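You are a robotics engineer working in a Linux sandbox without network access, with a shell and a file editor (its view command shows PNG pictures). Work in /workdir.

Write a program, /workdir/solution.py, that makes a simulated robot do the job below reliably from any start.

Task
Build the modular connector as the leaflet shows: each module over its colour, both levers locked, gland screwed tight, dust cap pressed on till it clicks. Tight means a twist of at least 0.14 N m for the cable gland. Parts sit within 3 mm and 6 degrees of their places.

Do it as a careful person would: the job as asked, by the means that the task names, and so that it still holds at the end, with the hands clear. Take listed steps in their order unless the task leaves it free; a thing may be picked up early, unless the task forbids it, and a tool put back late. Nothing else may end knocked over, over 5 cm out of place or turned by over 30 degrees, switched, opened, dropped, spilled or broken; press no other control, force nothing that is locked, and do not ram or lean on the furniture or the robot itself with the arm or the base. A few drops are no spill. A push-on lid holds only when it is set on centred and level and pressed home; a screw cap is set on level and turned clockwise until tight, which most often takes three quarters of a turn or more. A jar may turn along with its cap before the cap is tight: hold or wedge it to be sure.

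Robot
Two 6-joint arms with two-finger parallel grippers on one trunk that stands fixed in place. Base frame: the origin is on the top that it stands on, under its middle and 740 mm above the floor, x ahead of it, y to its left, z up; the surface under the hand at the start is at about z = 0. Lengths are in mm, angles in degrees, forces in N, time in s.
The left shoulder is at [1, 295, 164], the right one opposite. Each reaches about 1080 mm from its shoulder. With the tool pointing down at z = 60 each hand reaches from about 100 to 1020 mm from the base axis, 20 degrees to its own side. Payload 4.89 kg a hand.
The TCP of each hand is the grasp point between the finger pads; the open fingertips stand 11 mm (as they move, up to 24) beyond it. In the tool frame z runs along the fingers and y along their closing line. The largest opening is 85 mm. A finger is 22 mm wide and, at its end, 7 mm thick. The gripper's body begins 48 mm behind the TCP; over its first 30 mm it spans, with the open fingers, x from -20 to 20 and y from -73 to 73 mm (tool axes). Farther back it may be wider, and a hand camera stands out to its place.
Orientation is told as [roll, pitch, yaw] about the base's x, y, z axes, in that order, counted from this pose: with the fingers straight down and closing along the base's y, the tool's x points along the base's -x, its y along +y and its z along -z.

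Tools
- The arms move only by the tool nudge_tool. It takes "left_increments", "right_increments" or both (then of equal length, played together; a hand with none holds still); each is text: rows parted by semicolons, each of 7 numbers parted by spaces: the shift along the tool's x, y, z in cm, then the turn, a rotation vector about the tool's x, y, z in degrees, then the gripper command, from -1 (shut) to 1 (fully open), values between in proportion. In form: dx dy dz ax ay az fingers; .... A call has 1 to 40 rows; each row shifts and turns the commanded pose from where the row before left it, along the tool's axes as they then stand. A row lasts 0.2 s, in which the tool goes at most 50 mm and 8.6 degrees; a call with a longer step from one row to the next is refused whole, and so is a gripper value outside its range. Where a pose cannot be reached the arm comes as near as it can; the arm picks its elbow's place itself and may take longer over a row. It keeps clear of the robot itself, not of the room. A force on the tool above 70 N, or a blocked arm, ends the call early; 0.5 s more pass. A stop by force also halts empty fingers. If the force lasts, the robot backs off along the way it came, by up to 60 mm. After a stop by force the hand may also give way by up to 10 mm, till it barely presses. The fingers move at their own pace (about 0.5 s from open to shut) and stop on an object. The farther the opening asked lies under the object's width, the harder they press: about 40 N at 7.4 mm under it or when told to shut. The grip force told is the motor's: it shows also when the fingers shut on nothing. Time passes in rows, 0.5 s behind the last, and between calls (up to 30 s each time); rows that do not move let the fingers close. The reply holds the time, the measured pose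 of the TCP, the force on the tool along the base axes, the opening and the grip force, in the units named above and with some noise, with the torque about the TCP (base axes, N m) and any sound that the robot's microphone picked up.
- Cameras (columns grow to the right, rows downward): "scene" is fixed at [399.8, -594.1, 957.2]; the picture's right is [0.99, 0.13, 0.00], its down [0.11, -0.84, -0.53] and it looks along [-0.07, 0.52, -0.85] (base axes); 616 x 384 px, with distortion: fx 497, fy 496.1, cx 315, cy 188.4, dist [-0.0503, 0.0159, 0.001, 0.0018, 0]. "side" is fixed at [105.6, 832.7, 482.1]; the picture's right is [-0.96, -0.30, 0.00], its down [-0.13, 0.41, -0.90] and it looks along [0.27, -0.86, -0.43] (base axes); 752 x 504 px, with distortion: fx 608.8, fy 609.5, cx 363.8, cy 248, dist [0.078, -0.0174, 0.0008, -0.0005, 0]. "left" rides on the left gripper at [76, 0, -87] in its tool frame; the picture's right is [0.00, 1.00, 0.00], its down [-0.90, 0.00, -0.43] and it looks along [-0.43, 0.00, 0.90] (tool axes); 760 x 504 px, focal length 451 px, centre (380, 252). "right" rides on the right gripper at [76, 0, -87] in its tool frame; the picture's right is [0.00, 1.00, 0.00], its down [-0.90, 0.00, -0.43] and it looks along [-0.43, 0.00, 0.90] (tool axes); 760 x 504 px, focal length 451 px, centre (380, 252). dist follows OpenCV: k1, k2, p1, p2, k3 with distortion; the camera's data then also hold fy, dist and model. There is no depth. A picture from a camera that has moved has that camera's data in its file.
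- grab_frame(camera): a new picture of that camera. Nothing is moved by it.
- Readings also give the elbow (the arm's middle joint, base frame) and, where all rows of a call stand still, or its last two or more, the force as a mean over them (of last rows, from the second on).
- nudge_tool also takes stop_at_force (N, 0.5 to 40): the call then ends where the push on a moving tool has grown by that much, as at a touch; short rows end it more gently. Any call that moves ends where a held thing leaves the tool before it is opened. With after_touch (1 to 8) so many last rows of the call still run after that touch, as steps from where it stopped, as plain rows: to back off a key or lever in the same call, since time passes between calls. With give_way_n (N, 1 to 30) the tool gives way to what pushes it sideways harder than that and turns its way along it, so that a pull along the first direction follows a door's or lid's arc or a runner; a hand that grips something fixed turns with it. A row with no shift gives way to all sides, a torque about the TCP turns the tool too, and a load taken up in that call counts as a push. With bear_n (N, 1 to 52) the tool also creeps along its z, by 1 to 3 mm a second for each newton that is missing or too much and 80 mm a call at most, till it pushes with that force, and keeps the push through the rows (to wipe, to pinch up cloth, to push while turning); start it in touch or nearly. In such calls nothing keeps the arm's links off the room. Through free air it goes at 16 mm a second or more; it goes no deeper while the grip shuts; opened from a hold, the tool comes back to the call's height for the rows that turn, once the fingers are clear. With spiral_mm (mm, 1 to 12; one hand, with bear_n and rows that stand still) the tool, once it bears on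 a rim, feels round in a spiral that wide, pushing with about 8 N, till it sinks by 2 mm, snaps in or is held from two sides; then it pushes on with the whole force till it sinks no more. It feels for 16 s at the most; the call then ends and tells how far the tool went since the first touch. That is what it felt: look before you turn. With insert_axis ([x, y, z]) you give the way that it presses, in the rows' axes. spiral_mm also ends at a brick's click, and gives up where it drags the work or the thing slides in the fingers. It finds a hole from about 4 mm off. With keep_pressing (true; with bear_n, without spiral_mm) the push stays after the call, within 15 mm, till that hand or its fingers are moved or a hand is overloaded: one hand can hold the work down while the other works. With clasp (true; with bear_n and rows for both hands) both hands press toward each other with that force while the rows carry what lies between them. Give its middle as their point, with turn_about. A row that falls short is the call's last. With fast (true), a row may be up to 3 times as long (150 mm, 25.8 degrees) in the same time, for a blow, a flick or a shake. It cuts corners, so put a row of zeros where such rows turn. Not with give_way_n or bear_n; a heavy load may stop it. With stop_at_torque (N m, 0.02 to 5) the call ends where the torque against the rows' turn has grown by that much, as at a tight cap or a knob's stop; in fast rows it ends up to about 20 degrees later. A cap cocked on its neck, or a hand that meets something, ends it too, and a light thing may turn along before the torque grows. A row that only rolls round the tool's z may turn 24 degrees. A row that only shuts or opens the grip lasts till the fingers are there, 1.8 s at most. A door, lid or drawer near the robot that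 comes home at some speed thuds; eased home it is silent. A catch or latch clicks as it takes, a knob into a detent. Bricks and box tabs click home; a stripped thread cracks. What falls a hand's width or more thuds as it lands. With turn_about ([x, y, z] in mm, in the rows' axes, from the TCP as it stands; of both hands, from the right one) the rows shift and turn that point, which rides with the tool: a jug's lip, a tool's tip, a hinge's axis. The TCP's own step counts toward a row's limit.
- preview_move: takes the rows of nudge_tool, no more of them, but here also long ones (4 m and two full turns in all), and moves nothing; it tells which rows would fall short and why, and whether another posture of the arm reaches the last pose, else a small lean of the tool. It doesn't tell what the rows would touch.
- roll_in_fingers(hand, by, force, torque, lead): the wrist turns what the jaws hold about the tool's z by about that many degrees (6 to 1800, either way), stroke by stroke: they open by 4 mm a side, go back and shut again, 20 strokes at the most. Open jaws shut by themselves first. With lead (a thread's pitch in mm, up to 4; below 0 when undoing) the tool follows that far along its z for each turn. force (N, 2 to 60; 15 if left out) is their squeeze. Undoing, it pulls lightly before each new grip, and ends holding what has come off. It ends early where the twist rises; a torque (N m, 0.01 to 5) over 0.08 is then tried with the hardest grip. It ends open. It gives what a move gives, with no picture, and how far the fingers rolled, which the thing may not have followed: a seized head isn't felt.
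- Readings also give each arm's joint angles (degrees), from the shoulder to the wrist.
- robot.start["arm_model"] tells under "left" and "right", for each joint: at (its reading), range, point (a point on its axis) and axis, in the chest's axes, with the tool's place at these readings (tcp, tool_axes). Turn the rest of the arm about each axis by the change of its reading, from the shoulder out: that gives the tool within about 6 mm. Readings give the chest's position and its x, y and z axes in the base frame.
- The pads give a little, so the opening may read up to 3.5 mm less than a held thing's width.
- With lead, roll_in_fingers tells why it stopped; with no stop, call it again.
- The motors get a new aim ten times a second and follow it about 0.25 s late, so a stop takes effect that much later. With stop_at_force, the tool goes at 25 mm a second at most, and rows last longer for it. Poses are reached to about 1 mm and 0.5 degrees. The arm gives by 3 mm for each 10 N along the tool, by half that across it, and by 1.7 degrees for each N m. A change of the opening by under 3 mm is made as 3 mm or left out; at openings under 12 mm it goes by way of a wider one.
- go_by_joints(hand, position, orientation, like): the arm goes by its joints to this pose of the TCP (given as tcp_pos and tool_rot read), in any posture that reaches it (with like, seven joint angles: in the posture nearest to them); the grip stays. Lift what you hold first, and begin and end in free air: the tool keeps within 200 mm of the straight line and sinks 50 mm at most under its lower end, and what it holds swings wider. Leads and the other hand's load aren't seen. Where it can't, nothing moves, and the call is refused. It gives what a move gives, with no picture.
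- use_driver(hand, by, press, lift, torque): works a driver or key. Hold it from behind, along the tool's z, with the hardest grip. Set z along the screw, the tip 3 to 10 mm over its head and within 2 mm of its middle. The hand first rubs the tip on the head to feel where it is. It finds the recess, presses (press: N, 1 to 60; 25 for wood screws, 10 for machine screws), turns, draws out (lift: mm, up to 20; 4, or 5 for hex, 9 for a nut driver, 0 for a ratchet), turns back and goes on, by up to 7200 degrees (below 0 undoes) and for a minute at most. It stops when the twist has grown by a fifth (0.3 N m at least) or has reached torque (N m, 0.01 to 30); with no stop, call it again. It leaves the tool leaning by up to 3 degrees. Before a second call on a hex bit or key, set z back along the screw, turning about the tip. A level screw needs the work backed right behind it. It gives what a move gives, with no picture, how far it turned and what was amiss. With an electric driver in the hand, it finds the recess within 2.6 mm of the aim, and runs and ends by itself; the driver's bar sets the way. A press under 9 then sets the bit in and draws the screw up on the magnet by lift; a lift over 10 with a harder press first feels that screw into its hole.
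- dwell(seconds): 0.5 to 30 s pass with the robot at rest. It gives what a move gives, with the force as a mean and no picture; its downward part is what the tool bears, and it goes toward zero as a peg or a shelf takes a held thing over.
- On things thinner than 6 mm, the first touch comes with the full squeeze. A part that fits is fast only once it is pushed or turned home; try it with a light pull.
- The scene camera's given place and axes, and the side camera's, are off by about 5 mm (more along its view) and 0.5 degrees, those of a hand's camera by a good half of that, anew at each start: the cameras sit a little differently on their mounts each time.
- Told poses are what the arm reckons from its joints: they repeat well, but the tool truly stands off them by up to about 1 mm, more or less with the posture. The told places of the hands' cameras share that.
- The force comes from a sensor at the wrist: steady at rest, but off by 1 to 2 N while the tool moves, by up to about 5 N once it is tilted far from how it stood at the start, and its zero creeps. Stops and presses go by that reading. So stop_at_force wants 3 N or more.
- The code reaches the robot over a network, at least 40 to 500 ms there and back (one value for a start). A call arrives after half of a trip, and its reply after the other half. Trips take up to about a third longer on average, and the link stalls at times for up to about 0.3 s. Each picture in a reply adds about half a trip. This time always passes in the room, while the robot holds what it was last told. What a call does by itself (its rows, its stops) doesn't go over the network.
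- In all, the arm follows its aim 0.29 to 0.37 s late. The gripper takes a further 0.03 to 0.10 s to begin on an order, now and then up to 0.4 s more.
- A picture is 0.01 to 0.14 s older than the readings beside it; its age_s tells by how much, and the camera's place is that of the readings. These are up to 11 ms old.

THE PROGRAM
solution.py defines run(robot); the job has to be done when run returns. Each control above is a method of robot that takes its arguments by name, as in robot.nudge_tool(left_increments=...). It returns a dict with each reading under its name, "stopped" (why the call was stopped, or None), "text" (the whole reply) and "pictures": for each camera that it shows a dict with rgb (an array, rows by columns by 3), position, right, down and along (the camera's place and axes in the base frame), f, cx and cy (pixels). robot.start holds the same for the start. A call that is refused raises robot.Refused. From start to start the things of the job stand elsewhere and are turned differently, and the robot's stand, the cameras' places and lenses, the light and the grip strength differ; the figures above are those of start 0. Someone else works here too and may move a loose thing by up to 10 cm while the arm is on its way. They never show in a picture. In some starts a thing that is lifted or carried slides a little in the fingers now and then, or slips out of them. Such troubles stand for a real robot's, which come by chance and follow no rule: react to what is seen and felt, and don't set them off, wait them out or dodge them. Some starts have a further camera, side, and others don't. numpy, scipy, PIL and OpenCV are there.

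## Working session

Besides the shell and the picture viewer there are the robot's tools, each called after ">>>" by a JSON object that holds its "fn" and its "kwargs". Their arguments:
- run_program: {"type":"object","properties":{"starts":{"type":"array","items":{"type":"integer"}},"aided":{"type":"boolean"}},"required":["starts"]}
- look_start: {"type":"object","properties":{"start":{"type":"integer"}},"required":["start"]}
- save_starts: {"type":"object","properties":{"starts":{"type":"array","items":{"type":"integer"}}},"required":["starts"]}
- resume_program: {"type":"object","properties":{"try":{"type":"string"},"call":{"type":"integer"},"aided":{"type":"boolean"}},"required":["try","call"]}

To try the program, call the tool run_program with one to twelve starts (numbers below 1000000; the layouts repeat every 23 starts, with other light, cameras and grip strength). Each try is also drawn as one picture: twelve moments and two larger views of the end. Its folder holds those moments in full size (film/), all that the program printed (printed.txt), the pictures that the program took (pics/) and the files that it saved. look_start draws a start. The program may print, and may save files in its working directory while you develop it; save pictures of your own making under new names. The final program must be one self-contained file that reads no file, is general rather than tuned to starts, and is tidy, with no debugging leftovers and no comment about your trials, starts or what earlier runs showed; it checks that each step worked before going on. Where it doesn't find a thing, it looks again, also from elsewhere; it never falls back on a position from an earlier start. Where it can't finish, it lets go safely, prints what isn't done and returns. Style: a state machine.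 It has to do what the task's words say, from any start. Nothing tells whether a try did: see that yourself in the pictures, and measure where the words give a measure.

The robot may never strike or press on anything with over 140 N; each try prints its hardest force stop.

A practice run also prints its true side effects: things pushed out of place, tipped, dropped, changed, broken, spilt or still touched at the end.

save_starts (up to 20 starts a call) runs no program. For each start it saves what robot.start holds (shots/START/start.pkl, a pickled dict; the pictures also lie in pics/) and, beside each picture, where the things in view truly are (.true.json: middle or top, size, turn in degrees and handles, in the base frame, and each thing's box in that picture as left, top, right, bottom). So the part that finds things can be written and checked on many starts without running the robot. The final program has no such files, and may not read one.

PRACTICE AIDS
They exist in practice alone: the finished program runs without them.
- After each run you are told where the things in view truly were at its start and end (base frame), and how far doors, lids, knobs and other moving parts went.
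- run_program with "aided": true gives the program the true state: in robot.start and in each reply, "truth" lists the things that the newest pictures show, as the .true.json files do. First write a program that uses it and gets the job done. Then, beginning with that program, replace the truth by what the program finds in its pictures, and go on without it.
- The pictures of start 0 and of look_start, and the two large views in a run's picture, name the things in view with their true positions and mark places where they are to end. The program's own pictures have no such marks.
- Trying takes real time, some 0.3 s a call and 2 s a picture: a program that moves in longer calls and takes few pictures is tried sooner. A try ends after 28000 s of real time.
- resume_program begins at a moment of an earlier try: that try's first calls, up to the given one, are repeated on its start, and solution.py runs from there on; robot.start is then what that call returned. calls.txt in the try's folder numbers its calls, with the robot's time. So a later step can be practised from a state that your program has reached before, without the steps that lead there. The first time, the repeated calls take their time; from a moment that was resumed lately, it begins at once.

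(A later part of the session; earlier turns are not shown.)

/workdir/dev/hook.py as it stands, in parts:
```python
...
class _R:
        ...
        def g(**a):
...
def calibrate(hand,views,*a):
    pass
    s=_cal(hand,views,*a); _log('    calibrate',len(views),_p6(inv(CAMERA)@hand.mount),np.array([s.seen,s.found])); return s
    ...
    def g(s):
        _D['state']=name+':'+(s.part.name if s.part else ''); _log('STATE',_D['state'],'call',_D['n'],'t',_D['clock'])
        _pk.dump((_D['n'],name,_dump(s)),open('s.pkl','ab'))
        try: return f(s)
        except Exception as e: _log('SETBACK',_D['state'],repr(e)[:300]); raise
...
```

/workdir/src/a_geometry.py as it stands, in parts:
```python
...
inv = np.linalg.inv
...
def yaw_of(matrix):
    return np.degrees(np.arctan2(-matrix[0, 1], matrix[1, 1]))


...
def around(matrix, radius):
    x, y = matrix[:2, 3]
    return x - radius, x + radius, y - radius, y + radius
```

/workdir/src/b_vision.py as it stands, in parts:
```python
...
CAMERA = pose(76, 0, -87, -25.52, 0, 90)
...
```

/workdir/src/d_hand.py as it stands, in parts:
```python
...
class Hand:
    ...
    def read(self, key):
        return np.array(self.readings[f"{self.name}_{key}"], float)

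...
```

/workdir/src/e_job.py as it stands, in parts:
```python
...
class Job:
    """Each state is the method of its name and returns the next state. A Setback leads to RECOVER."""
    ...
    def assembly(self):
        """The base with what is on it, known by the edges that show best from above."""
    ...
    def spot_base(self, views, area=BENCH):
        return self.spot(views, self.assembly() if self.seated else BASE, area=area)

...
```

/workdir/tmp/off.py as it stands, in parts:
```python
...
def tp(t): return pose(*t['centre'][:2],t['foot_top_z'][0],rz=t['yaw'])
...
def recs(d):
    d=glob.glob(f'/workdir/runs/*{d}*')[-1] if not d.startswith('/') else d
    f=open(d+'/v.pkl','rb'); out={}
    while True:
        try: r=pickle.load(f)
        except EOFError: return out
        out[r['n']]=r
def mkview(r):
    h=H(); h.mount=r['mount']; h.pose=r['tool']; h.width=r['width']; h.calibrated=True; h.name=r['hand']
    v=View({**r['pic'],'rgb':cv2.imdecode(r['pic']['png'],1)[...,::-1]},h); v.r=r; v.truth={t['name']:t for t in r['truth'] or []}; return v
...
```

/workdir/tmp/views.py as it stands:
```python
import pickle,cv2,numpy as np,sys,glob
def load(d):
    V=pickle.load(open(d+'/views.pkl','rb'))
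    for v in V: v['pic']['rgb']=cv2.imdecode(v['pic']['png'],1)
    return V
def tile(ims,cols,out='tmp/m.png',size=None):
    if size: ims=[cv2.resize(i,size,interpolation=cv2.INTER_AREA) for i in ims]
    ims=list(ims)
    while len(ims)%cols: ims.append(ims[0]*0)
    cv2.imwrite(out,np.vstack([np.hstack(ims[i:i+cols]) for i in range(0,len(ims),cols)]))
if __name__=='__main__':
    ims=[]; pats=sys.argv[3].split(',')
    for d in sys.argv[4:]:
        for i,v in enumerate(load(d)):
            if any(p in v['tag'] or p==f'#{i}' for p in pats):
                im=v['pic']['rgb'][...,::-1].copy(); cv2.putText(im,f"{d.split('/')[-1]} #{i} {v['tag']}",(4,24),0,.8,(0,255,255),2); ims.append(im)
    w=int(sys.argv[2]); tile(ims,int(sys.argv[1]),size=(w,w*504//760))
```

```bash
cd /workdir && cat tmp/rc2.py; cat dev/hook.py; cat dev/x6.py
```

```text
# terse digest: only the best close-view trace per search, failures shown once
import sys,re,glob
for d in sorted(glob.glob(f'/workdir/runs/{sys.argv[1]}*')):
    print('\n==',d.split('/')[-1],end=''); st=''; lastt=None; pic=0; prev=''; tr=[]; seen=set()
    def flush():
        global tr
        if tr:
            m,q,p,n=max(tr); print(f" {m}p{q}{[int(v) for v in p]}#{n}".replace(', ',','),end='')
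        tr=[]
    for l in open(d+'/log.txt').read().splitlines():
        if l.startswith('STATE'):
            flush(); st=l.split()[1]
            if st.startswith('fetch') and l!=prev: print(' F'+l.split(':')[1].split(' call')[0].split()[-1 if 'module' not in l else 0][:3]+'@'+l.split('call ')[1].split()[0],end='')
            prev=l
        elif l.startswith('RESULT'): print(' =>',l.split(' calls')[0].split(' ',3)[-1],end='')
        elif l.startswith('DROPPED'): print('\n',l[8:],end='')
        elif l.startswith('SETBACK') and 'purpose' not in l: flush(); print(' !'+l.split("(",1)[1][1:30],end='')
        elif l.startswith('   pic'):
            pic=int(l.split()[1])
            if 'truth' in l and st.startswith('search'):
                t=re.search(r'truth (.*) in tool',l).group(1).replace('.0','').replace(', ',',').replace(' tilt ','t')
                if t!=lastt: print(' T'+t,end=''); lastt=t
        elif l.startswith('    traces'):
            t=eval(l[10:])
            if t: tr=[(*t[0],pic)]
        elif l.startswith('     .') and ('leant' in l or 'force on the tool' in l or 'blocked' in l): print(' [['+l[6:11],l.split('STOP')[-1][28:110]+']]',end='')


# ======== development log
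import pickle as _pk, traceback as _tb
np.set_printoptions(precision=2,suppress=True,linewidth=200)
_D=dict(n=0,pic=0,truth={},clock=0,job=None)
def _log(*a): print(*a,file=open('log.txt','a'))
def _p6(P): return np.r_[P[:3,3],Rotation.from_matrix(P[:3,:3]).as_euler('xyz',degrees=True)]
class _R:
    def __init__(s,r): s._r=r; s.start=r.start; s.Refused=r.Refused
    def __getattr__(s,k):
        f=getattr(s._r,k)
        def g(**a):
            if _D['n']>_D.get('limit',1800): raise SystemExit('call limit')
            r=f(**a); _D['n']+=1; _D['clock']=r.get('clock',_D['clock'])
            for t in r.get('truth') or []: _D['truth'][t['name']]=t
            if k=='grab_frame': _D['last']=r.get('truth')
            if k not in('grab_frame','preview_move'):
                h='left' if 'left_increments' in a or a.get('hand')=='left' else 'right'; o={x:y for x,y in a.items() if 'incr' not in x}
                ex={x:y for x,y in r.items() if not(x.startswith(('left_','right_','chest')) or 'joints allow' in x or 'stopped in' in x or 'stops so far' in x or x in('text','clock','truth','pictures','stopped'))}
                _log('     .',_D['n'],r['clock'],h[0],*(str(r[h+'_'+x]).replace(' ','') for x in('tcp_pos','tool_rot','ft_force')),'T',r[h+'_wrist_torque'][2],'w',r[h+'_gripper_width'],r[h+'_grip_force'],o or '',('STOP '+r['stopped'][:75]) if r['stopped'] else '',('EXTRA '+str(ex)[:300]) if ex else '')
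            return r
        return g
_NM={'gasket':'profile gasket','hood':'connector hood',**{c+' module':n+' module' for n,c in zip('power pin air signal control earth'.split(),MODULES)}}
_vi=View.__init__
def _view(s,picture,hand):
    _vi(s,picture,hand); _D['pic']+=1; s.n=_D['pic']; J=_D['job']
    p=dict(picture); p['png']=cv2.imencode('.jpg',p.pop('rgb')[...,::-1],[cv2.IMWRITE_JPEG_QUALITY,97,cv2.IMWRITE_JPEG_SAMPLING_FACTOR,0x111111])[1]
    _pk.dump(dict(n=s.n,call=_D['n'],tag=_D.get('state'),hand=hand.name,pic=p,tool=hand.pose,width=hand.width,truth=_D.get('last'),mount=hand.mount,base=J.base,hold=J.hold,part=J.part and J.part.name,ppose=J.part and J.part.pose,seated=len(J.seated)),open('v.pkl','ab'))
    t=[t for t in _D.get('last') or [] if J.part and t['name']==_NM.get(J.part.name,J.part.name)]
    _log('   pic',s.n,'call',_D['n'],*(('truth',t[0]['centre'],t[0]['yaw'],'tilt',t[0]['tilt'],'in tool',carry(inv(hand.pose),t[0]['centre']).round(1)) if t else ()))
View.__init__=_view
_sight=sight
def sight(views,shape,guess,*a,**k):
    s=_sight(views,shape,guess,*a,**k); f=_tb.extract_stack(limit=2)[0].name
    if f not in('recognise','traces') and(f!='sight_held' or s.found>.5): _log('   ',f,'#%d'%views[0].n,'d',_p6(inv(guess)@s.pose),'at',_p6(s.pose)[[0,1,2,5]],'seen/found/doubt',np.array([s.seen,s.found,s.doubt]))
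    return s
_find=find
def find(*a,**k):
    r=_find(*a,**k); _D['state'].startswith('search') or len(a[0])==1 or _log('    find',[(round(float(m),2),_p6(p)[[0,1,5]].round().tolist()) for m,p in r[:2]]); return r
_tr=Job.traces
def _traces(J,*a):
    r=_tr(J,*a); _log('    traces',[(round(float(m),2),J.part.postures.index(q),_p6(p)[[0,1,5]].round().tolist()) for m,q,p in r[:3]]); return r
Job.traces=_traces
_cal=calibrate
def calibrate(hand,views,*a):
    pass
    s=_cal(hand,views,*a); _log('    calibrate',len(views),_p6(inv(CAMERA)@hand.mount),np.array([s.seen,s.found])); return s
def _dump(J):
    plain=lambda o,skip:{k:v for k,v in vars(o).items() if k not in skip}
    return dict(job=plain(J,('robot','left','right','hand','parts','seated','part','overview','start','grip','due')),grip=J.grip and vars(J.grip),hand=J.hand.name,part=J.part and J.part.name,seated=[p.name for p in J.seated],
      parts=[dict(name=p.name,pose=p.pose,rest=p.rest,seat=p.seat,pi=p.postures.index(p.posture)) for p in J.parts],hands={h.name:plain(h,('robot','readings','random')) for h in(J.left,J.right)})
def _load(J,d):
    vars(J).update(d['job']); J.hand=getattr(J,d['hand'])
    for n,h in d['hands'].items(): vars(getattr(J,n)).update(h)
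    by={p.name:p for p in leaflet_parts()}; J.parts=[by[p['name']] for p in d['parts']] or J.parts; J.label_read=d['job'].get('label_read',bool(d['parts']))
    for p,q in zip(J.parts,d['parts']):
        vars(p).update(q); p.posture=p.postures[q.get('pi',0)]
        if 'rest' not in q: p.rest=J.holder@IN_HOLDER[p.shape] if p.shape in IN_HOLDER else J.gasket_rest if p.shape is GASKET else None
    J.grip=Grip(**d['grip']) if d.get('grip') else None
    by={p.name:p for p in J.parts}; J.due=J.part=by.get(d['part']); J.seated=[by[n] for n in d['seated']]
_RESUME=None
def _before(J,name): return name
def _wrap(name):
    f=getattr(Job,name)
    def g(s):
        _D['state']=name+':'+(s.part.name if s.part else ''); _log('STATE',_D['state'],'call',_D['n'],'t',_D['clock'])
        _pk.dump((_D['n'],name,_dump(s)),open('s.pkl','ab'))
        try: return f(s)
        except Exception as e: _log('SETBACK',_D['state'],repr(e)[:300]); raise
    setattr(Job,name,g)
for _s in State:
    if _s is not State.DONE: _wrap(_s.name.lower())
def run(robot):
    _D['job']=J=Job(_R(robot))
    if _RESUME:
        import base64; _D['n'],name,d=_pk.loads(base64.b64decode(_RESUME)); _load(J,d); J.start=lambda:State[_before(J,name).upper()]
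    J.run(); _log('END',_D['clock'],_D['n'],_D['pic'])

# development: drop-and-recover cycles, no assembly. _CYCLE = list of name fragments
_D['limit']=4000; STEP_LIMIT=2000; SETBACKS=3
_C=dict(i=0,dropped=False,rng=None,t=0)
def _cur(J): return next(p for p in J.parts if _CYCLE[_C['i']] in p.name)
def _next(J):
    if _C['i']>=len(_CYCLE): return State.FINISH
    if not J.label_read: return State.READ_LABEL
    J.due=J.part=_cur(J); return State.LOCATE
def _adv(J,ok):
    _log('RESULT',_cur(J).name,ok,'calls',_D['n']-_C['t']); n=_CYCLE[_C['i']]; _C['i']+=1; _C['dropped']=False; J.setbacks=J.attempts=0
    while ok!='OK' and _C['i']<len(_CYCLE) and _CYCLE[_C['i']]==n: _C['i']+=1
def _aim6(J):
    P,H=J.part,J.hand
    if _C['rng'] is None: _C['rng']=np.random.default_rng(int(abs(J.robot.start['left_tcp_pos'][0]*10+J.robot.start['right_tcp_pos'][1]*7))+_SEED)
    rng=_C['rng']
    if _C['dropped']:
        _adv(J,'OK')
        if _C['i']>=len(_CYCLE) or _cur(J) is not P: J.put_down(); return State.NEXT
    _C['dropped']=True; _C['t']=_D['n']; H.holding=False
    t=rng.uniform(5,40)*(.3 if P.long else 1); a=rng.uniform(0,6.28)
    d=(J.base-H.pose)[:2,3]*rng.uniform(0,.45)+rng.normal(0,8,2)
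    H.go(pose(*d)@H.pose); H.go(at_height(H.pose,rng.uniform(85,140))@pose(rx=t*np.cos(a)*.7,ry=t*np.sin(a)*.7),stop_at_force=5); H.opening=H.width+(20 if P.shape is GASKET else 8)
    H.go(pose(*rng.normal(0,8,2),25)@H.pose,H.pose,step=12); _log('DROPPED',P.name); J.setbacks=0
    raise Setback('dropped on purpose')
def _gu(J):
    _adv(J,'FAILED '+J.trouble); J.free_hands(); return State.NEXT
Job.next=_next; Job.aim=_aim6; Job.give_up=_gu
for _n in ('next','aim','give_up'): _wrap(_n)
def run(robot):
    _D['job']=J=Job(_R(robot)); st=State.START
    if _RESUME:
        import base64; _D['n'],name,d=_pk.loads(base64.b64decode(_RESUME)); _load(J,d); st=State[name.upper()]; _C['dropped']=True
    while st is not State.DONE:
        try: st=getattr(J,st.name.lower())()
        except (Setback,robot.Refused) as e: J.trouble=str(e); st=State.RECOVER
    _log('END',_D['clock'],_D['n'],_D['pic'])
```

```bash
cd /workdir && python3 tmp/rc2.py 046_start88 | sed 's/\[\[force on the tool changed[^]]*\]\]//g' | cut -c1-700 | head -60
```

```text
== 046_start88
 module frame T[228,239,13] -89t0 0.92p0[228,239,-88]#25 => OK
 module frame T[231,213,13] -63t0 0.83p0[231,214,-63]#37 => OK [[ 179  nd): the force on the tool changed by as much as ]]
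 guide pin T[325,-121,6] -12t90 0.84p1[325,-120,77]#55 Fpin@246 [[ 259  nd): the force on the tool changed by as much as ]] T[339,-260,5] 18t90 0.81p1[340,-260,108]#58 Fpin@273 [[ 286  d): the force on the tool changed by as much as  ]] => OK
 guide pin T[301,-37,6] 64t90 0.87p1[302,-36,154]#73 Fpin@353 [[ 366  nd): the force on the tool changed by as much as ]] T[440,-39,6] 4t90 0.85p1[441,-39,93]#76 Fpin@380 [[ 396  d): the force on the tool changed by as much as  ]] => OK [[ 416  nd): the force on the tool changed by as much as ]]
 guide bush T[314,-80,6] -114t90 0.83p1[314,-79,156]#94 Fbus@483 Fora@483 [[ 497  nd): the force on the tool changed by as much as ]] 0.82p1[314,-79,156]#99 Fbus@511 !no hand can get at it') 0.79p1[314,-79,156]#117 Fbus@587 !no hand can get at it') 0.84p1[314,-79,156]#129 Fbus@638 !no hand can get at it') => FAILED no hand can get at it
 black module T[499,-108,8] -159t88 0.78p1[498,-108,-159]#153 Fbla@746 => OK [[ 774  d): the force on the tool changed by as much as  ]]
 green module T[271,-298,8] -54t88 0.78p1[271,-298,-55]#168 Fgre@829 => OK [[ 913  d): the force on the tool changed by as much as  ]] T[228,-185,18] -19t0 0.77p0[228,-184,-19]#175
 white module T[203,-140,8] 155t88 0.86p1[202,-140,155]#187 Fwhi@984 T[321,-302,8] 155t88 0.86p1[320,-302,155]#190 Fwhi@1009 [[ 1068 d): the force on the tool changed by as much as  ]] => OK [[ 1088 d): the force on the tool changed by as much as  ]]
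 hood T[361,165,29] -45t0 0.94p0[361,166,-45]#205 => OK
 hood T[314,77,27] -44t95 0.29p0[587,161,-95]#223 !it is nowhere to be seen') 0.24p0[566,77,-85]#250 !it is nowhere to be seen') 0.23p0[568,105,-85]#271 !it is nowhere to be seen') => it is nowhere to be seen
 cable gland T[192,430,15] 40t93 0.84p1[191,431,129]#289 Fgla@1516 [[ 1574 nd): the force on the tool changed by as much as ]] T[320,299,15] 40t93 0.86p1[320,300,128]#292 Fgla@1588 T[321,299,15] 40t93 0.81p1[321,300,129]#295 Fgla@1703 0.78p1[321,300,128]#298 Fgla@1821 [[ 1883 nd): the force on the tool changed by as much as ]] => OK T[484,63,7] -105t180 1.0p2[484,63,-60]#314 Fcap@1954 [[ 1966 d): the force on the tool changed by as much as  ]] [[ 1970 nd): the force on the tool changed by as much as ]] !the arm cannot get over the b !the arm cannot get over the b !the arm cannot get over the b T[383,139,12] 0t90 0.99p1[383,141,-90]#317 Fcap@2100 !the right arm finds no way') => FAILED the ri
```

```bash
cd /workdir && cat tmp/lg.py; awk '/^STATE/{p=0} /STATE fetch:dust cap call 1954/{p=1} p' runs/046_start88/log.txt | cut -c1-260 | head -40; python3 tmp/lg.py 046_start88 1970 2000 a | cut -c1-220 | head -40
```

```text
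# usage: lg.py run from_pattern to_pattern [a|v]   compact log view
import sys,re,glob
d=glob.glob(f'/workdir/runs/*{sys.argv[1]}*')[-1]; L=open(d+'/log.txt').read().splitlines()
mode=sys.argv[4] if len(sys.argv)>4 else ''
a=next(i for i,l in enumerate(L) if re.search(sys.argv[2],l)); b=next((i for i,l in enumerate(L) if i>a and re.search(sys.argv[3],l)),len(L))
for i in range(a,b):
    l=L[i]; mv=l.startswith('     .')
    if mv and mode!='a' and not(('STOP' in l or 'EXTRA' in l or '{' in l or '{' in L[min(i+1,len(L)-1)]) and mode!='v'): continue
    if mode!='a' and (l.startswith('STATE') and not re.search('search|recover|fetch|lever|tighten|press|finish',l) or l.startswith('   pic') and ('truth' not in l or mode!='t')): continue
    l=l.replace('seen/found/doubt','').replace("'stop_at_force'",'f').replace('stopped in row','row'); l=re.sub(r'\((right|left) hand\).*?(EXTRA|$)',r'\2',l)
    l=re.sub(r'(?<=[\[ ])-?0\. ',' 0 ',l); l=re.sub(r'\.0\b','',l); print(re.sub(r' +',' ',l).replace('[ ','[').replace(' ]',']')[:220])
STATE fetch:dust cap call 1954 t 1896.8
     . 1957 1924.2 r [477.3,73.1,157.0] [0.6,-29.7,-60.4] [0.4,0.2,0.1] T -0.1 w 37.3 0.2   
     . 1958 1925.8 r [477.4,72.7,62.9] [0.0,-30.1,-60.1] [0.4,0.2,0.5] T -0.09 w 37.3 0.1   
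     . 1959 1927.0 r [477.4,73.4,62.9] [-0.1,-30.2,-60.0] [0.3,0.4,0.1] T -0.11 w 37.3 0.1   
     . 1960 1929.2 r [477.6,73.6,26.4] [-0.1,-30.2,-60.0] [0.1,0.0,0.5] T -0.08 w 37.3 0.0 {'stop_at_force': 8}  
     . 1961 1930.5 r [477.7,73.7,26.6] [0.0,-30.2,-60.0] [0.6,0.3,1.6] T -0.07 w 23.9 20.5   
     . 1962 1932.3 r [477.9,73.0,150.1] [-0.1,-30.2,-60.0] [0.5,0.0,-0.4] T -0.1 w 23.9 20.6   
     . 1965 1941.5 r [362.7,150.6,52.6] [-0.2,59.7,149.8] [2.0,-1.3,0.0] T 0.0 w 23.9 20.8   
     . 1966 1943.2 r [363.0,150.8,43.2] [0.2,59.6,150.0] [2.7,-0.6,0.9] T 0.0 w 23.9 21.2 {'stop_at_force': 5} STOP stopped in row 5 (right hand): the force on the tool changed by as much as  
     . 1969 1947.0 r [379.5,158.4,52.9] [-0.4,59.7,89.9] [-0.1,1.6,-0.3] T -0.15 w 23.9 20.9   
     . 1970 1950.0 r [379.8,158.9,24.2] [-0.4,59.8,89.9] [0.1,1.8,1.0] T -0.18 w 23.9 21.0 {'stop_at_force': 5} STOP stopped in row 10 (right hand): the force on the tool changed by as much as 
     . 1971 1951.4 r [379.8,158.9,24.2] [-0.4,59.8,89.9] [-0.2,1.7,-0.3] T -0.14 w 38.0 0.0   
     . 1972 1952.7 r [379.6,190.6,42.8] [-0.5,59.6,89.9] [0.1,1.2,-0.5] T -0.18 w 38.0 0.1   EXTRA {'right hand out of reach, approached as far as the arm can': 'row 3 (row 3: joint 3 at its end (1 is at the shoulder); short by 9.0 mm and 0.0 degrees)'}
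 . 1970 1950 r [379.8,158.9,24.2] [-0.4,59.8,89.9] [0.1,1.8,1] T -0.18 w 23.9 21 {f: 5} STOP row 10 
 . 1971 1951.4 r [379.8,158.9,24.2] [-0.4,59.8,89.9] [-0.2,1.7,-0.3] T -0.14 w 38 0 
 . 1972 1952.7 r [379.6,190.6,42.8] [-0.5,59.6,89.9] [0.1,1.2,-0.5] T -0.18 w 38 0.1 EXTRA {'right hand out of reach, approached as far as the arm can': 'row 3 (row 3: joint 3 at its end (1 is at the shoulder); short by 
STATE next:dust cap call 1972 t 1952.7
STATE locate:dust cap call 1972 t 1952.7
STATE search:dust cap call 1972 t 1952.7
SETBACK search:dust cap Setback('the arm cannot get over the bench')
STATE recover:dust cap call 2014 t 1952.7
 . 2015 1958.2 r [379.5,190.2,42.8] [-0.4,59.7,89.9] [0.4,1.6,-0.9] T -0.22 w 49.9 0.1 
 . 2016 1959.1 r [379.4,191,43.9] [-0.5,59.6,89.9] [0.1,1.6,-0.7] T -0.18 w 49.9 0.1 EXTRA {'right hand out of reach, approached as far as the arm can': 'row 1 (row 1: joint 3 at its end (1 is at the shoulder); short by 
 . 2017 1960.3 r [378.9,189,64.7] [-0.4,59.2,90] [-0.1,1.7,-1.1] T -0.17 w 49.9 0.1 EXTRA {'right hand out of reach, approached as far as the arm can': 'row 2 (row 2: joint 3 at its end (1 is at the shoulder); short by 2
STATE next:dust cap call 2017 t 1960.3
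STATE locate:dust cap call 2017 t 1960.3
STATE search:dust cap call 2017 t 1960.3
SETBACK search:dust cap Setback('the arm cannot get over the bench')
STATE recover:dust cap call 2059 t 1960.3
 . 2060 1965.9 r [378.9,189,64.6] [-0.4,59.3,90] [-0.2,1.7,-0.7] T -0.15 w 62.1 0.1 
 . 2061 1966.8 r [378.7,189.8,65.6] [-0.5,59.2,90] [0.1,1.5,-0.8] T -0.19 w 62.1 0.1 EXTRA {'right hand out of reach, approached as far as the arm can': 'row 1 (row 1: joint 3 at its end (1 is at the shoulder); short by 
 . 2062 1968 r [377.7,188.4,86.6] [-0.6,58.9,90] [0.5,1.9,-1] T -0.23 w 62.1 0.1 EXTRA {'right hand out of reach, approached as far as the arm can': 'row 2 (row 2: joint 3 at its end (1 is at the shoulder); short by 21 m
STATE find_base:dust cap call 2062 t 1968
 . 2063 1969 r [376.8,186,106.3] [-0.8,58.7,90] [0.2,1.8,-1.4] T -0.21 w 62.1 0.1 EXTRA {'right hand out of reach, approached as far as the arm can': 'row 1 (row 1: joint 3 at its end (1 is at the shoulder); short by 21 
SETBACK find_base:dust cap Setback('the arm cannot get over the bench')
STATE recover:dust cap call 2081 t 1969
 . 2082 1972 r [376.9,185.9,106.2] [-0.7,58.7,90] [-0.1,2.2,-0.9] T -0.17 w 74.1 0.1 
 . 2083 1973 r [376.5,187,107.2] [-0.9,58.5,90] [0,1.7,-0.9] T -0.19 w 74.1 0 EXTRA {'right hand out of reach, approached as far as the arm can': 'row 1 (row 1: joint 3 at its end (1 is at the shoulder); short by 9 mm an
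 . 2084 1974 r [375.4,185.9,118.2] [-1,58.3,90] [0.4,1.4,-1.2] T -0.22 w 74.1 0.1 EXTRA {'right hand out of reach, approached as far as the arm can': 'row 1 (row 1: joint 3 at its end (1 is at the shoulder); short by 11 
STATE next:dust cap call 2084 t 1974
STATE locate:dust cap call 2084 t 1974
STATE search:dust cap call 2084 t 1974
 . 2091 1978 r [380.4,153.5,104.6] [0,20,90] [-0.1,1.3,0.3] T -0.07 w 85.1 0.1 
 pic 315 call 2092 truth [383, 139, 12] 0 tilt 90 in tool [-18. -2.6 92.]
 . 2095 1982.2 r [394.1,140.5,105.3] [0,20,0.1] [-1.4,1.6,0.4] T 0.01 w 85.1 0 
 pic 316 call 2096 truth [383, 139, 12] 0 tilt 90 in tool [-21.5 -1.5 91.5]
 . 2099 1986.1 r [380,125.8,105.3] [-0.2,20,-90.1] [-0.5,-0.8,0.2] T 0.01 w 85.1 0.1 
 pic 317 call 2100 truth [383, 139, 12] 0 tilt 90 in tool [-19.5 3.3 92.2]
 traces [(0.99, 1, [383, 141, -90]), (0.56, 1, [383, 141, -89]), (0.33, 1, [378, 140, -90])]
STATE fetch:dust cap call 2100 t 1986.1
 . 2103 1994.1 r [382.9,124.5,147.6] [-0.2,-30,90.4] [0,-1.1,0] T 0.05 w 36.3 0.1 
 . 2104 1995.5 r [382.2,125.1,64.6] [-0.2,-30,90.6] [0.2,-1.2,0.3] T 0.07 w 36.3 0.1 
 . 2105 1996.6 r [382.9,124.6,64] [0.3,-30.1,90.4] [-0.4,-1.4,0.2] T 0.02 w 36.3 0 
```

```bash
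cd /workdir && sed -i "s/('leant' in l or 'force on the tool' in l or 'blocked' in l)/('leant' in l or 'hardest' in l or 'above 70' in l or 'over 70' in l or 'blocked' in l)/" tmp/rc2.py && python3 tmp/rc2.py 046_start89 | cut -c1-900; python3 tmp/rc2.py 046_start90 | cut -c1-700; python3 tmp/rc2.py 046_start91 | cut -c1-700
```

```text
== 046_start89 !the views of the base do not  !the views of the base do not 
 module frame T[195,261,21] -74t90 0.0p0[567,31,-85]#64 !it is nowhere to be seen') 0.0p0[567,31,-85]#91 !it is nowhere to be seen') 0.0p0[567,31,-85]#112 !it is nowhere to be seen') => FAILED it is nowhere to be seen
 guide pin T[324,-23,6] 160t90 0.83p1[325,-23,70]#127 Fpin@536 Fcap@536 0.88p1[325,-23,69]#132 Fpin@567 !no hand can get at it') 0.88p1[325,-23,70]#150 Fpin@643 !no hand can get at it') 0.89p1[325,-23,70]#162 Fpin@694 !no hand can get at it') => FAILED no hand can get at it
 guide bush T[326,-28,10] -105t104 0.45p1[327,-29,0]#195 Fbus@834 !the fingers met something on  T[327,-30,9] -101t101 0.5p1[328,-30,1]#213 !the right arm was stopped on  0.55p1[328,-29,0]#225 Fbus@969 !the fingers met something on  => FAILED the fingers met something on their way down
 black module T[552,-146,19] 116t84 0.74p2[553,-145,-64]#252 Fbla@1106 T[460,-122,8] -1t88 0.82p1[460,-122,179]#255 Fbla@1132 => OK
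 green module T[145,-131,8] 56t88 0.83p1[145,-131,-125]#270 Fgre@1224 => OK
 white module T[413,-242,18] -89t180 0.86p2[413,-242,-89]#285 Fwhi@1314 T[161,-40,8] -149t88 0.92p1[161,-40,30]#288 Fwhi@1391 => OK
 hood T[395,189,29] -132t0 0.94p0[395,189,-132]#303 => OK
 hood T[373,137,36] -123t8 0.43p0[376,137,-123]#336 0.42p0[376,136,-123]#370 0.47p0[378,137,-122]#404 0.4p0[377,136,-122]#435 0.4p0[376,137,-123]#466 0.49p0[378,137,-122]#498 !it is never where it was seen 0.46p0[378,137,-122]#537 0.48p0[378,137,-122]#568 0.48p0[378,137,-122]#599 0.49p0[378,137,-122]#631 !it is never where it was seen 0.47p0[378,137,-122]#667 0.4p0[377,136,-122]#701 0.36p0[377,136,-122]#732 0.48p0[378,137,-122]#763 0.49p0[378,137,-122]#798 !it is never where it was seen => it is never where it was seen
 cable gland T[460,324,15] -165t93 0.86p1[461,324,-77]#812 Fgla@3558 => OK T[420,101,7] -123t0 0.85p0[420,101,-30]#819 0.86p0[420,101,-30]#823 0.81p0[420,101,-30]#827 0.84p0[420,101,-30]#831 0.82p0[420,101,-30]#835
 dust cap 0.88p2[341,-72,-74]#847 Fcap@3730 !the fingers met something on  0.94p2[341,-72,-75]#862 Fcap@3800 !the fingers met something on  0.96p2[341,-72,-75]#871 Fcap@3845 !the fingers met something on  => FAILED the fingers met something on their way down

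== 046_start90
 module frame 0.83p0[178,125,-106]#25 => OK
 module frame 0.94p0[233,49,-133]#37 Fmod@160 Fcap@160 Fmod@178 Fora@178 Fmod@194 !no hand can get at it') T[235,47,13] -137t180 0.93p0[235,47,-137]#56 Fmod@258 !no hand can get at it') 0.93p0[235,47,-137]#65 Fmod@297 !no hand can get at it') => FAILED no hand can get at it
 guide pin T[335,-77,6] -64t90 0.72p1[335,-77,-154]#80 Fpin@366 Fgre@366 !it slipped out of the fingers 0.76p1[335,-77,-154]#91 Fpin@416 Fbla@416 0.7p1[335,-77,-154]#96 Fpin@444 !no hand can get at it') 0.66p1[335,-77,-154]#108 Fpin@495 !no hand can get at it') => FAILED no hand can get at it
 guide bush T[320,-95,6] -168t90 0.3p2[584,-278,-76]#120 !the right arm was stopped on  0.43p1[322,-95,-79]#159 Fbus@714 Fwhi@714 0.44p1[322,-95,-79]#197 Fbus@874 !no hand can get at it') 0.41p1[322,-95,-79]#230 Fbus@1009 !no hand can get at it') => FAILED no hand can get at it
 black module T[406,-159,8] 163t88 0.76p1[406,-159,-17]#248 Fbla@1095 => OK T[424,-215,19] -117t84 0.58p2[423,-215,-117]#260 Fgre@1164 T[159,-40,8] -178t88 0.81p1[159,-40,-178]#263 Fgre@1197 !the left arm cannot settle') T[159,-39,18] 122t0 0.81p0[159,-39,-57]#274
 green module T[181,-34,8] 92t88 0.75p1[181,-35,92]#286 Fgre@1316 T[160,-40,8] 92t88 0.83p1[160,-40,92]#289 Fgre@1342 => OK
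 white module T[398,-209,8] -142t88 0.88p1[398,-209,-142]#304 Fwhi@1427 => OK
 hood T[394,166,34] -84t4 0.55p0[393,167,-84]#337 0.59p0[393,167,-84]#341 0.58p0[393,167,-84]#373 0.56p0[393,167,-84]#387 0.59p0[393,167,-84]#419 0.55p0[393,167,-84]#433 !it is never where it was seen 0.57p0[393,167,-84]#464 0.57p0[393,167,-84]#496 0.57p0[393,167,-84]#501 0.61p0[393,167,-84]#515 !it is never where it was seen 0.56p0[393,167,-84]#522 0.54p0[393,167,-84]#554 0.56p0[393,167,-84]#559 0.58p0[393,167,-84]#564 0.57p0[393,167,-84]#587 !it is never where it was seen => it is never where it was seen
 cable gland T[143,218,15] -119t93 0.8p1[143,219,154]#616 Fgla@2688 T[181,160,15] -118t93 0.8p1[180,160,154]#619 Fgla@2749 => OK
 dust cap T[380,-13,7] -23t0 0.87p0[380,-13,-77]#634 => OK
 dust cap T[361,99,12] 37t20 0.02p2[366,78,-77]#655 !it is nowhere to be seen') 0.35p1[353,106,-44]#673 !it is nowhere to be seen') !it is nowhere to be seen') => FAILED it is nowhere to be seen

== 046_start91 T[263,215,13] -127t0 0.9p0[262,215,-127]#18
 module frame T[276,210,13] -126t0 0.87p0[276,210,-126]#30 => OK
 module frame T[281,158,13] -98t0 0.88p0[281,158,-98]#42 => OK
 guide pin T[313,-126,6] -94t90 0.89p1[313,-126,175]#60 Fpin@264 Fbla@264 T[313,-127,5] -93t90 0.86p1[313,-127,178]#65 Fpin@293 T[381,-200,5] 178t90 0.84p1[381,-201,87]#68 Fpin@318 => OK
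 guide pin T[329,-72,6] 1t90 0.87p1[329,-72,-90]#83 Fpin@402 T[445,-59,6] -180t90 0.81p1[445,-59,-90]#86 Fpin@427 => OK
 guide bush T[320,-71,6] -99t90 0.84p1[320,-71,171]#104 Fbus@527 T[420,23,6] -99t90 0.88p1[420,23,171]#107 Fbus@552 => OK
 black module T[530,-55,24] -30t111 0.39p2[516,-56,-156]#137 Fbla@728 !the fingers missed it') T[519,-48,8] -111t88 0.78p1[519,-48,-111]#157 Fbla@801 T[460,-40,8] -81t88 0.84p1[460,-39,-81]#160 Fbla@830 => OK
 green module T[334,-179,8] -101t88 0.76p1[334,-179,79]#175 Fgre@917 => OK
 white module T[144,-334,8] 106t88 0.92p1[145,-334,-74]#190 Fwhi@1021 !there is no free place for it !there is no free place for it !there is no free place for it => FAILED there is no free place for it !there is no free place for it !there is no free place for it !there is no free place for it !there is no free place for it => there is no free place for it !there is no free place for it !there is no free place for it !there is no free place for it !there is no free place for it => FAILED there is no free place for it T[307,52,7] -58t0 0.87p0[308,52,0]#194
 dust cap T[360,10,7] -146t180 0.94p2[361,10,-87]#206 Fcap@2564 T[344,40,12] -177t90 0.98p1[344,40,-87]#209 Fcap@2605 T[340,40,7] 141t0 0.93p0[340,40,-87]#213 => OK
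 dust cap T[385,94,12] 65t90 1.01p1[386,94,-25]#225 Fcap@2688 T[380,39,12] 95t90 1.04p1[380,39,5]#228 Fcap@2714 => OK
```

```bash
cd /workdir && for d in runs/0[2-4]*; do if [ -f $d/log.txt ] && ! grep -q DROPPED $d/log.txt; then s=$(grep -h "slipped out" $d/log.txt | grep SETBACK | sed 's/SETBACK //; s/ Setback.*//' | tr '\n' ';'); [ -n "$s" ] && echo "$(basename $d) $s $(tail -1 $d/printed.txt 2>/dev/null | cut -c1-60)"; fi; done; ls runs | wc -l; python3 tmp/lg.py 046_start89 'STATE start' 'STATE find_parts' | cut -c1-200 | head -40
```

```text
026_start29 aim:gasket; Not done: gasket it slipped out of the fingers
026_start46 aim:gasket; Not done: gasket it slipped out of the fingers
032_start61 grasp:module frame; Not done: module frame it slipped out of the fingers
037_start63 aim:gasket; Stopped because the fingers met something beside the lever. 
037_start64 aim:blue module; Stopped because it is nowhere to be seen. Not done: blue mod
037_start69 fetch:cable gland; Stopped because it is nowhere to be seen. Not done: cable gl
043_start71 grasp:cable gland; Stopped because no hand can get at it. Not done: cable gland
043_start77 aim:gasket; The connector is built.
043_start78 aim:gasket; The connector is built.
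043_start80 grasp:blue module;grasp:hood; The connector is built.
045_start101 aim:gasket; The connector is built.
108
 find [(0.87, [294, -68, -74]), (0.64, [290, -55, -75])]
 calibrate 6 [2.52 -3.39 2.56 0.01 -0.91 -1.17] [0.99 0.56]
SETBACK study_base: Setback('the views of the base do not agree')
STATE recover: call 51 t 47.4
 find [(0.85, [293, -67, -74]), (0.76, [293, -68, -74])]
 calibrate 6 [4.35 -3.57 2.33 -0.13 -1.47 -0.07] [1. 0.38]
SETBACK study_base: Setback('the views of the base do not agree')
STATE recover: call 102 t 95.3
 find [(0.84, [294, -67, -74]), (0.82, [293, -67, -75])]
 calibrate 6 [-0.98 -2.01 8.01 0.37 0.08 -0.2] [1. 0.94]
```

```bash
cd /workdir && cat tmp/t7.py; cat tmp/ed.py; cat mk.sh; grep -h "calibrate" runs/04[3-6]*/log.txt | cut -c1-100
```

```text
exec(open('/workdir/tmp/off.py').read())
for f in sorted(glob.glob('/workdir/src/[de]_*.py')): exec(open(f).read())
rng=np.random.default_rng(int(sys.argv[1])); bad=0; N=0; t0=time.time()
for d in sorted(glob.glob('/workdir/runs/043*'))[int(sys.argv[1])::2]:
    R=recs(d); J=Job(type('R',(),dict(start={})))
    J.parts=parts_in_order(list(MODULES))
    for hand in('right','left'):
        rs=[r for r in R.values() if r['hand']==hand and np.allclose(r['mount'],CAMERA) and abs(r['tool'][2,2]+1)<.01][:6]
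        if len(rs)<3: continue
        J.seated=J.parts[:rs[0]['seated']]; sh=J.assembly()
        V=[mkview(r) for r in rs]; h=V[0].hand
        for v in V: v.hand=h
        T=tp(V[0].truth['base housing']); out=[]
        for k in range(2):
            h.mount=CAMERA@pose(*rng.normal(0,2*(k>0),3),*rng.normal(0,.2*(k>0),3)); h.calibrated=False
            g=T@pose(*rng.normal(0,6 if hand=='right' else 1,2),rz=rng.normal(0,.7))
            J.heading=yaw_of(g); pl={v:J.spot_base([v],around(g,100)) for v in V}; pl={v:p for v,p in pl.items() if p is not None}; out.append(len(pl)); s=calibrate(h,pl,sh,g); e=norm((s.pose-T)[:2,3]); N+=1; bad+=e>1.5 or s.found<.7; out.append(f'{e:.1f}/{s.found:.2f}')
        print(d[-2:],hand[0],*out,end=' | ' if hand=='right' else '\n')
print('bad',bad,N,(time.time()-t0)/N)
def sub(f,a,b):
    f={'a':'src/a_geometry.py','b':'src/b_vision.py','c':'src/c_parts.py','d':'src/d_hand.py','e':'src/e_job.py','h':'dev/hook.py'}.get(f,f)
    s=open(f).read(); assert s.count(a)==1,(f,s.count(a),a); open(f,'w').write(s.replace(a,b))
def between(f,a,b,new):
    f={'a':'src/a_geometry.py','b':'src/b_vision.py','c':'src/c_parts.py','d':'src/d_hand.py','e':'src/e_job.py','h':'dev/hook.py'}.get(f,f)
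    s=open(f).read(); i=s.index(a); j=s.index(b,i) if b else len(s); open(f,'w').write(s[:i]+new+s[j:])
cat src/[a-e]_*.py > solution.py; [ "$1" = final ] || cat dev/hook.py >> solution.py; python3 -m pyflakes solution.py 2>/dev/null; python3 -c "import solution" && wc -l solution.py
    calibrate 6 [-0.76 -1.83  4.24  0.05  0.04 -0.23] [1.   0.91]
    calibrate 6 [-0.22 -1.13  4.96 -0.34 -0.55  0.31] [0.88 0.84]
    calibrate 6 [ 3.34 -3.86  0.56  0.03 -0.26 -0.22] [1.   0.61]
    calibrate 6 [ 4.87 -1.14  4.74  0.68 -0.65  0.04] [1.   0.47]
    calibrate 6 [ 0.4  -1.53 -0.03  0.3  -0.07 -0.04] [1.   0.45]
    calibrate 6 [ 4.39 -0.6   4.81  0.86 -0.51 -0.31] [1.   0.46]
    calibrate 6 [ 5.21 -1.6   8.77  0.64 -0.72 -0.06] [1.   0.33]
    calibrate 6 [ 3.94 -2.5   3.77  0.3  -0.35 -0.68] [1.   0.49]
    calibrate 6 [ 3.6  -1.28  4.88  0.42 -0.76 -0.41] [1.   0.46]
    calibrate 6 [ 1.33 -0.87 -0.93  0.12 -0.08  0.41] [1.   0.89]
    calibrate 6 [ 1.62 -0.59 -7.15 -0.1  -0.04  0.01] [0.88 0.92]
    calibrate 6 [ 1.93  0.29  0.19  0.28 -0.04  0.16] [1.   0.94]
    calibrate 6 [-0.07 -1.93 -5.44 -0.15  0.3  -0.03] [0.87 0.85]
    calibrate 6 [-1.41 -1.48  0.42  0.16 -0.14  0.08] [1.   0.95]
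    calibrate 6 [-0.34 -1.1   0.7   0.36  0.31 -0.17] [0.88 0.83]
    calibrate 6 [-1.36  0.4   5.63  0.27  0.11 -0.13] [1.   0.91]
    calibrate 6 [ 1.59  2.33  0.57 -0.15 -0.39  0.44] [0.89 0.88]
    calibrate 6 [ 2.78  2.44 -3.05  0.43 -0.1   0.12] [1.   0.89]
    calibrate 6 [-0.79  2.11 -1.54  0.53 -0.21 -0.15] [0.88 0.86]
    calibrate 6 [-1.34 -0.87 -0.43 -0.07 -0.07  0.06] [1.   0.94]
    calibrate 6 [-2.62  0.69  0.4   0.25  0.17 -0.05] [0.88 0.82]
    calibrate 6 [ 1.15 -1.88  1.64  0.37 -0.11 -0.16] [1.   0.89]
    calibrate 6 [-3.14 -4.56  7.64 -0.01  0.44 -0.51] [0.88 0.85]
    calibrate 6 [-2.97  1.82  4.88  0.2   0.12  0.08] [1.   0.96]
    calibrate 6 [ 2.88 -0.94 -2.07  0.15 -0.01  0.21] [0.87 0.84]
    calibrate 6 [ 0.07  2.7  -4.01  0.42  0.2   0.01] [1.   0.93]
    calibrate 6 [-0.24 -1.55 -3.58  0.02 -0.02  0.  ] [0.88 0.85]
    calibrate 6 [ 1.46  0.16  2.36  0.46  0.08 -0.09] [1.   0.94]
    calibrate 6 [ 1.68 -1.11  6.    0.31 -0.08  0.03] [0.88 0.86]
    calibrate 6 [-0.31 -0.45 -1.58 -0.17  0.03 -0.06] [1.   0.97]
    calibrate 5 [-0.93 -0.32 -1.82 -0.3   0.04  0.08] [1.   0.86]
    calibrate 6 [-4.42  1.72  1.71  0.08 -0.03 -0.23] [1.  0.9]
    calibrate 6 [3.03 0.88 2.55 0.11 0.3  0.08] [1.   0.87]
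    calibrate 6 [ 0.87  0.21 -7.99 -0.1   0.18 -0.07] [1.  0.9]
    calibrate 6 [ 0.75  2.21 -0.39 -0.06 -0.08  0.01] [1.   0.84]
    calibrate 6 [ 1.28 -2.86 -5.28 -0.13  0.15 -0.16] [1.   0.91]
    calibrate 6 [ 2.6  -1.57 -3.65  0.48  0.2  -0.11] [1.   0.96]
    calibrate 6 [ 0.81 -1.44 -2.03  0.09 -0.17  0.46] [1.   0.96]
    calibrate 6 [ 0.77 -1.29  4.5   0.25  0.02 -0.18] [1.   0.91]
    calibrate 6 [-0.45 -1.98 -1.69 -0.05  0.18  0.03] [1.   0.93]
    calibrate 4 [ 0.88 -1.94  4.13  0.09 -0.02 -0.03] [0.87 0.95]
    calibrate 6 [-1.02  1.61 -1.46  0.39  0.01 -0.59] [1.   0.96]
    calibrate 6 [-1.82 -0.02 -5.81  0.53 -0.43  0.11] [1.   0.92]
    calibrate 6 [ 0.2   1.34 -1.33  0.31 -0.34 -0.01] [1.   0.95]
    calibrate 6 [-2.03 -1.14 -5.65  0.27 -0.37  0.29] [1.   0.96]
    calibrate 6 [ 0.8   1.66 -3.09  0.03  0.03 -0.22] [1.  0.9]
    calibrate 6 [-3.97 -1.21 -0.95 -0.06  0.02 -0.05] [1.   0.89]
    calibrate 6 [ 1.84  1.41 -3.42  0.02 -0.25  0.05] [1.   0.95]
    calibrate 5 [-3.51 -1.   -0.99  0.   -0.16  0.21] [1.   0.85]
    calibrate 6 [-0.01 -1.32  1.36 -0.05 -0.04 -0.11] [1.   0.88]
    calibrate 6 [-1.14 -2.01  0.07 -0.06  0.2   0.17] [1.   0.96]
    calibrate 6 [-0.16 -0.64  1.15  0.11  0.   -0.3 ] [1.   0.93]
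    calibrate 6 [ 0.46 -1.56 -0.28  0.06 -0.18  0.13] [1.   0.92]
    calibrate 6 [ 2.3  -0.43 -2.37 -0.11  0.09  0.17] [1.   0.94]
    calibrate 6 [ 1.57 -1.04 -4.97  0.23  0.24  0.21] [1.   0.93]
    calibrate 6 [ 2.52 -3.39  2.56  0.01 -0.91 -1.17] [0.99 0.56]
    calibrate 6 [ 4.35 -3.57  2.33 -0.13 -1.47 -0.07] [1.   0.38]
    calibrate 6 [-0.98 -2.01  8.01  0.37  0.08 -0.2 ] [1.   0.94]
    calibrate 6 [ 0.01  1.94 -1.03  0.02 -0.12  0.08] [1.   0.93]
    calibrate 6 [ 1.46  1.29  5.96  0.4   0.29 -0.28] [1.   0.96]
    calibrate 6 [-1.44  3.98  5.96  0.14 -0.13  0.13] [1.   0.92]
    calibrate 6 [1.85 0.66 0.02 0.35 0.21 0.11] [1.   0.96]
    calibrate 6 [-0.75  0.66 -0.67  0.42 -0.11  0.2 ] [1.   0.96]
```

```bash
cd /workdir && cat tmp/off.py; cat > tmp/t8.py <<'E'
exec(open('/workdir/tmp/off.py').read())
for f in sorted(glob.glob('/workdir/src/[de]_*.py')): exec(open(f).read())
np.set_printoptions(precision=2,suppress=True,linewidth=200)
d=glob.glob('/workdir/runs/046_start89')[0]
R=recs(d); J=Job(type('R',(),dict(start={})))
rs=[r for r in R.values() if r['hand']=='right' and np.allclose(r['mount'],CAMERA) and abs(r['tool'][2,2]+1)<.01]
for k in range(3):
    V=[mkview(r) for r in rs[6*k:6*k+6]]; h=V[0].hand
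    for v in V: v.hand=h
    h.mount=CAMERA; h.calibrated=False
    T=tp(V[0].truth['base housing']); g=rs[6*k]['base']; J.heading=-47; sh=J.assembly()
    print('true',T[:2,3],yaw_of(T),'guess',g[:2,3],yaw_of(g))
    pl={v:J.spot_base([v],around(g,100)) for v in V}
    for v,p in pl.items(): print('  ',None if p is None else (np.r_[(inv(T)@p)[:2,3],yaw_of(inv(T)@p)]))
    pl={v:p for v,p in pl.items() if p is not None}
    s=calibrate(h,pl,sh,g); print(s.found,(s.pose-T)[:2,3],(inv(CAMERA)@h.mount)[:3,3])
E
python3 tmp/t8.py
```

```text
import sys,glob,time; sys.path.insert(0,'/workdir/tmp')
from views import load,tile
for f in sorted(glob.glob('/workdir/src/[abc]_*.py')): exec(open(f).read())
np.set_printoptions(precision=2,suppress=True,linewidth=190)
DIRS=sorted(glob.glob('/workdir/runs/023_start*'))
class H: pass
def views(d):
    hands={n:H() for n in('left','right')}; out=[]
    for h in hands.values(): h.mount=CAMERA.copy(); h.calibrated=False
    for v in load(d):
        h=hands[v['hand']]; h.pose=v['tool']; h.width=v['width']; w=View(v['pic'],h); w.tag=v['tag']; w.truth={t['name']:t for t in v['truth']}; out.append(w)
    return out,hands
SH={'base housing':BASE,'module frame':FRAME,'profile gasket':GASKET,'connector hood':HOOD,'cable gland':GLAND,'dust cap':CAP,'guide bush':BUSH,
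    **{n+' module':MODULES[c] for n,c in zip('power pin air signal control earth'.split(),MODULES)}}
def tp(t): return pose(*t['centre'][:2],t['foot_top_z'][0],rz=t['yaw'])
def xyr(P): return np.array([P[0,3],P[1,3],yaw_of(P)])
def p6(P): return np.r_[P[:3,3],rotvec(P)]
def draw(v,shape,P,im=None,k=1,crop=None):
    im=cv2.resize(v.image[...,::-1].clip(0,255).astype(np.uint8),None,fx=k,fy=k,interpolation=cv2.INTER_CUBIC) if im is None else im
    pl=inv(v.camera)@P; e=moved(shape.edges,pl); ok=(-(e[:,POINT]*e[:,OUTWARD]).sum(1)*e[:,SIDE]>=0)&v.shows(e[:,POINT],pl@shape.solids)
    for p in v.pixels(e[ok,POINT]): cv2.circle(im,tuple(np.round(((p+.5)*k-.5)*16).astype(int)),16,(255,0,255),-1,cv2.LINE_AA,4)
    if crop:
        c=((v.pixels(e[:,POINT]).mean(0)+.5)*k); im=cv2.getRectSubPix(im,crop,tuple(map(float,np.round(c)+.5)))
    return im
import pickle
def recs(d):
    d=glob.glob(f'/workdir/runs/*{d}*')[-1] if not d.startswith('/') else d
    f=open(d+'/v.pkl','rb'); out={}
    while True:
        try: r=pickle.load(f)
        except EOFError: return out
        out[r['n']]=r
def mkview(r):
    h=H(); h.mount=r['mount']; h.pose=r['tool']; h.width=r['width']; h.calibrated=True; h.name=r['hand']
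    v=View({**r['pic'],'rgb':cv2.imdecode(r['pic']['png'],1)[...,::-1]},h); v.r=r; v.truth={t['name']:t for t in r['truth'] or []}; return v
def label(im,t): cv2.putText(im,t,(4,20),0,.65,(0,255,255),2); return im
true [290. -68.] -74.0 guess [293.63 -67.53] -74.48420478681196
   [-6.15 -0.84 -0.55]
   [17.77 -2.71 -0.41]
   [-6.36  1.56 -0.66]
   [-18.57   0.93  -0.32]
   [ 0.21  0.68 -0.53]
   [ 1.53 -1.9  -0.46]
0.553285021070106 [-0.84  2.35] [ 2.42 -3.34  2.65]
true [290. -68.] -74.0 guess [293.25 -66.98] -74.4551779461992
   [-6.07 -0.85 -0.54]
   [-0.38 -0.69 -0.42]
   [-6.63  1.38 -0.54]
   [-18.47   0.99  -0.26]
   [-20.91   0.84  -0.57]
   [-0.52 -1.58 -0.54]
0.5032869664634146 [-1.17  4.25] [ 1.2  -3.03  5.56]
true [290. -68.] -74.0 guess [293.6  -67.12] -74.40937812454213
   [33.05 -0.97 -0.49]
   [-0.28 -0.74 -0.43]
   [-6.21  1.19 -0.44]
   [ 0.05  1.34 -0.56]
   [ 0.32  0.75 -0.54]
   [ 5.25 -4.99 -0.53]
0.9362360264227643 [0.03 0.07] [-0.98 -2.    8.01]
```

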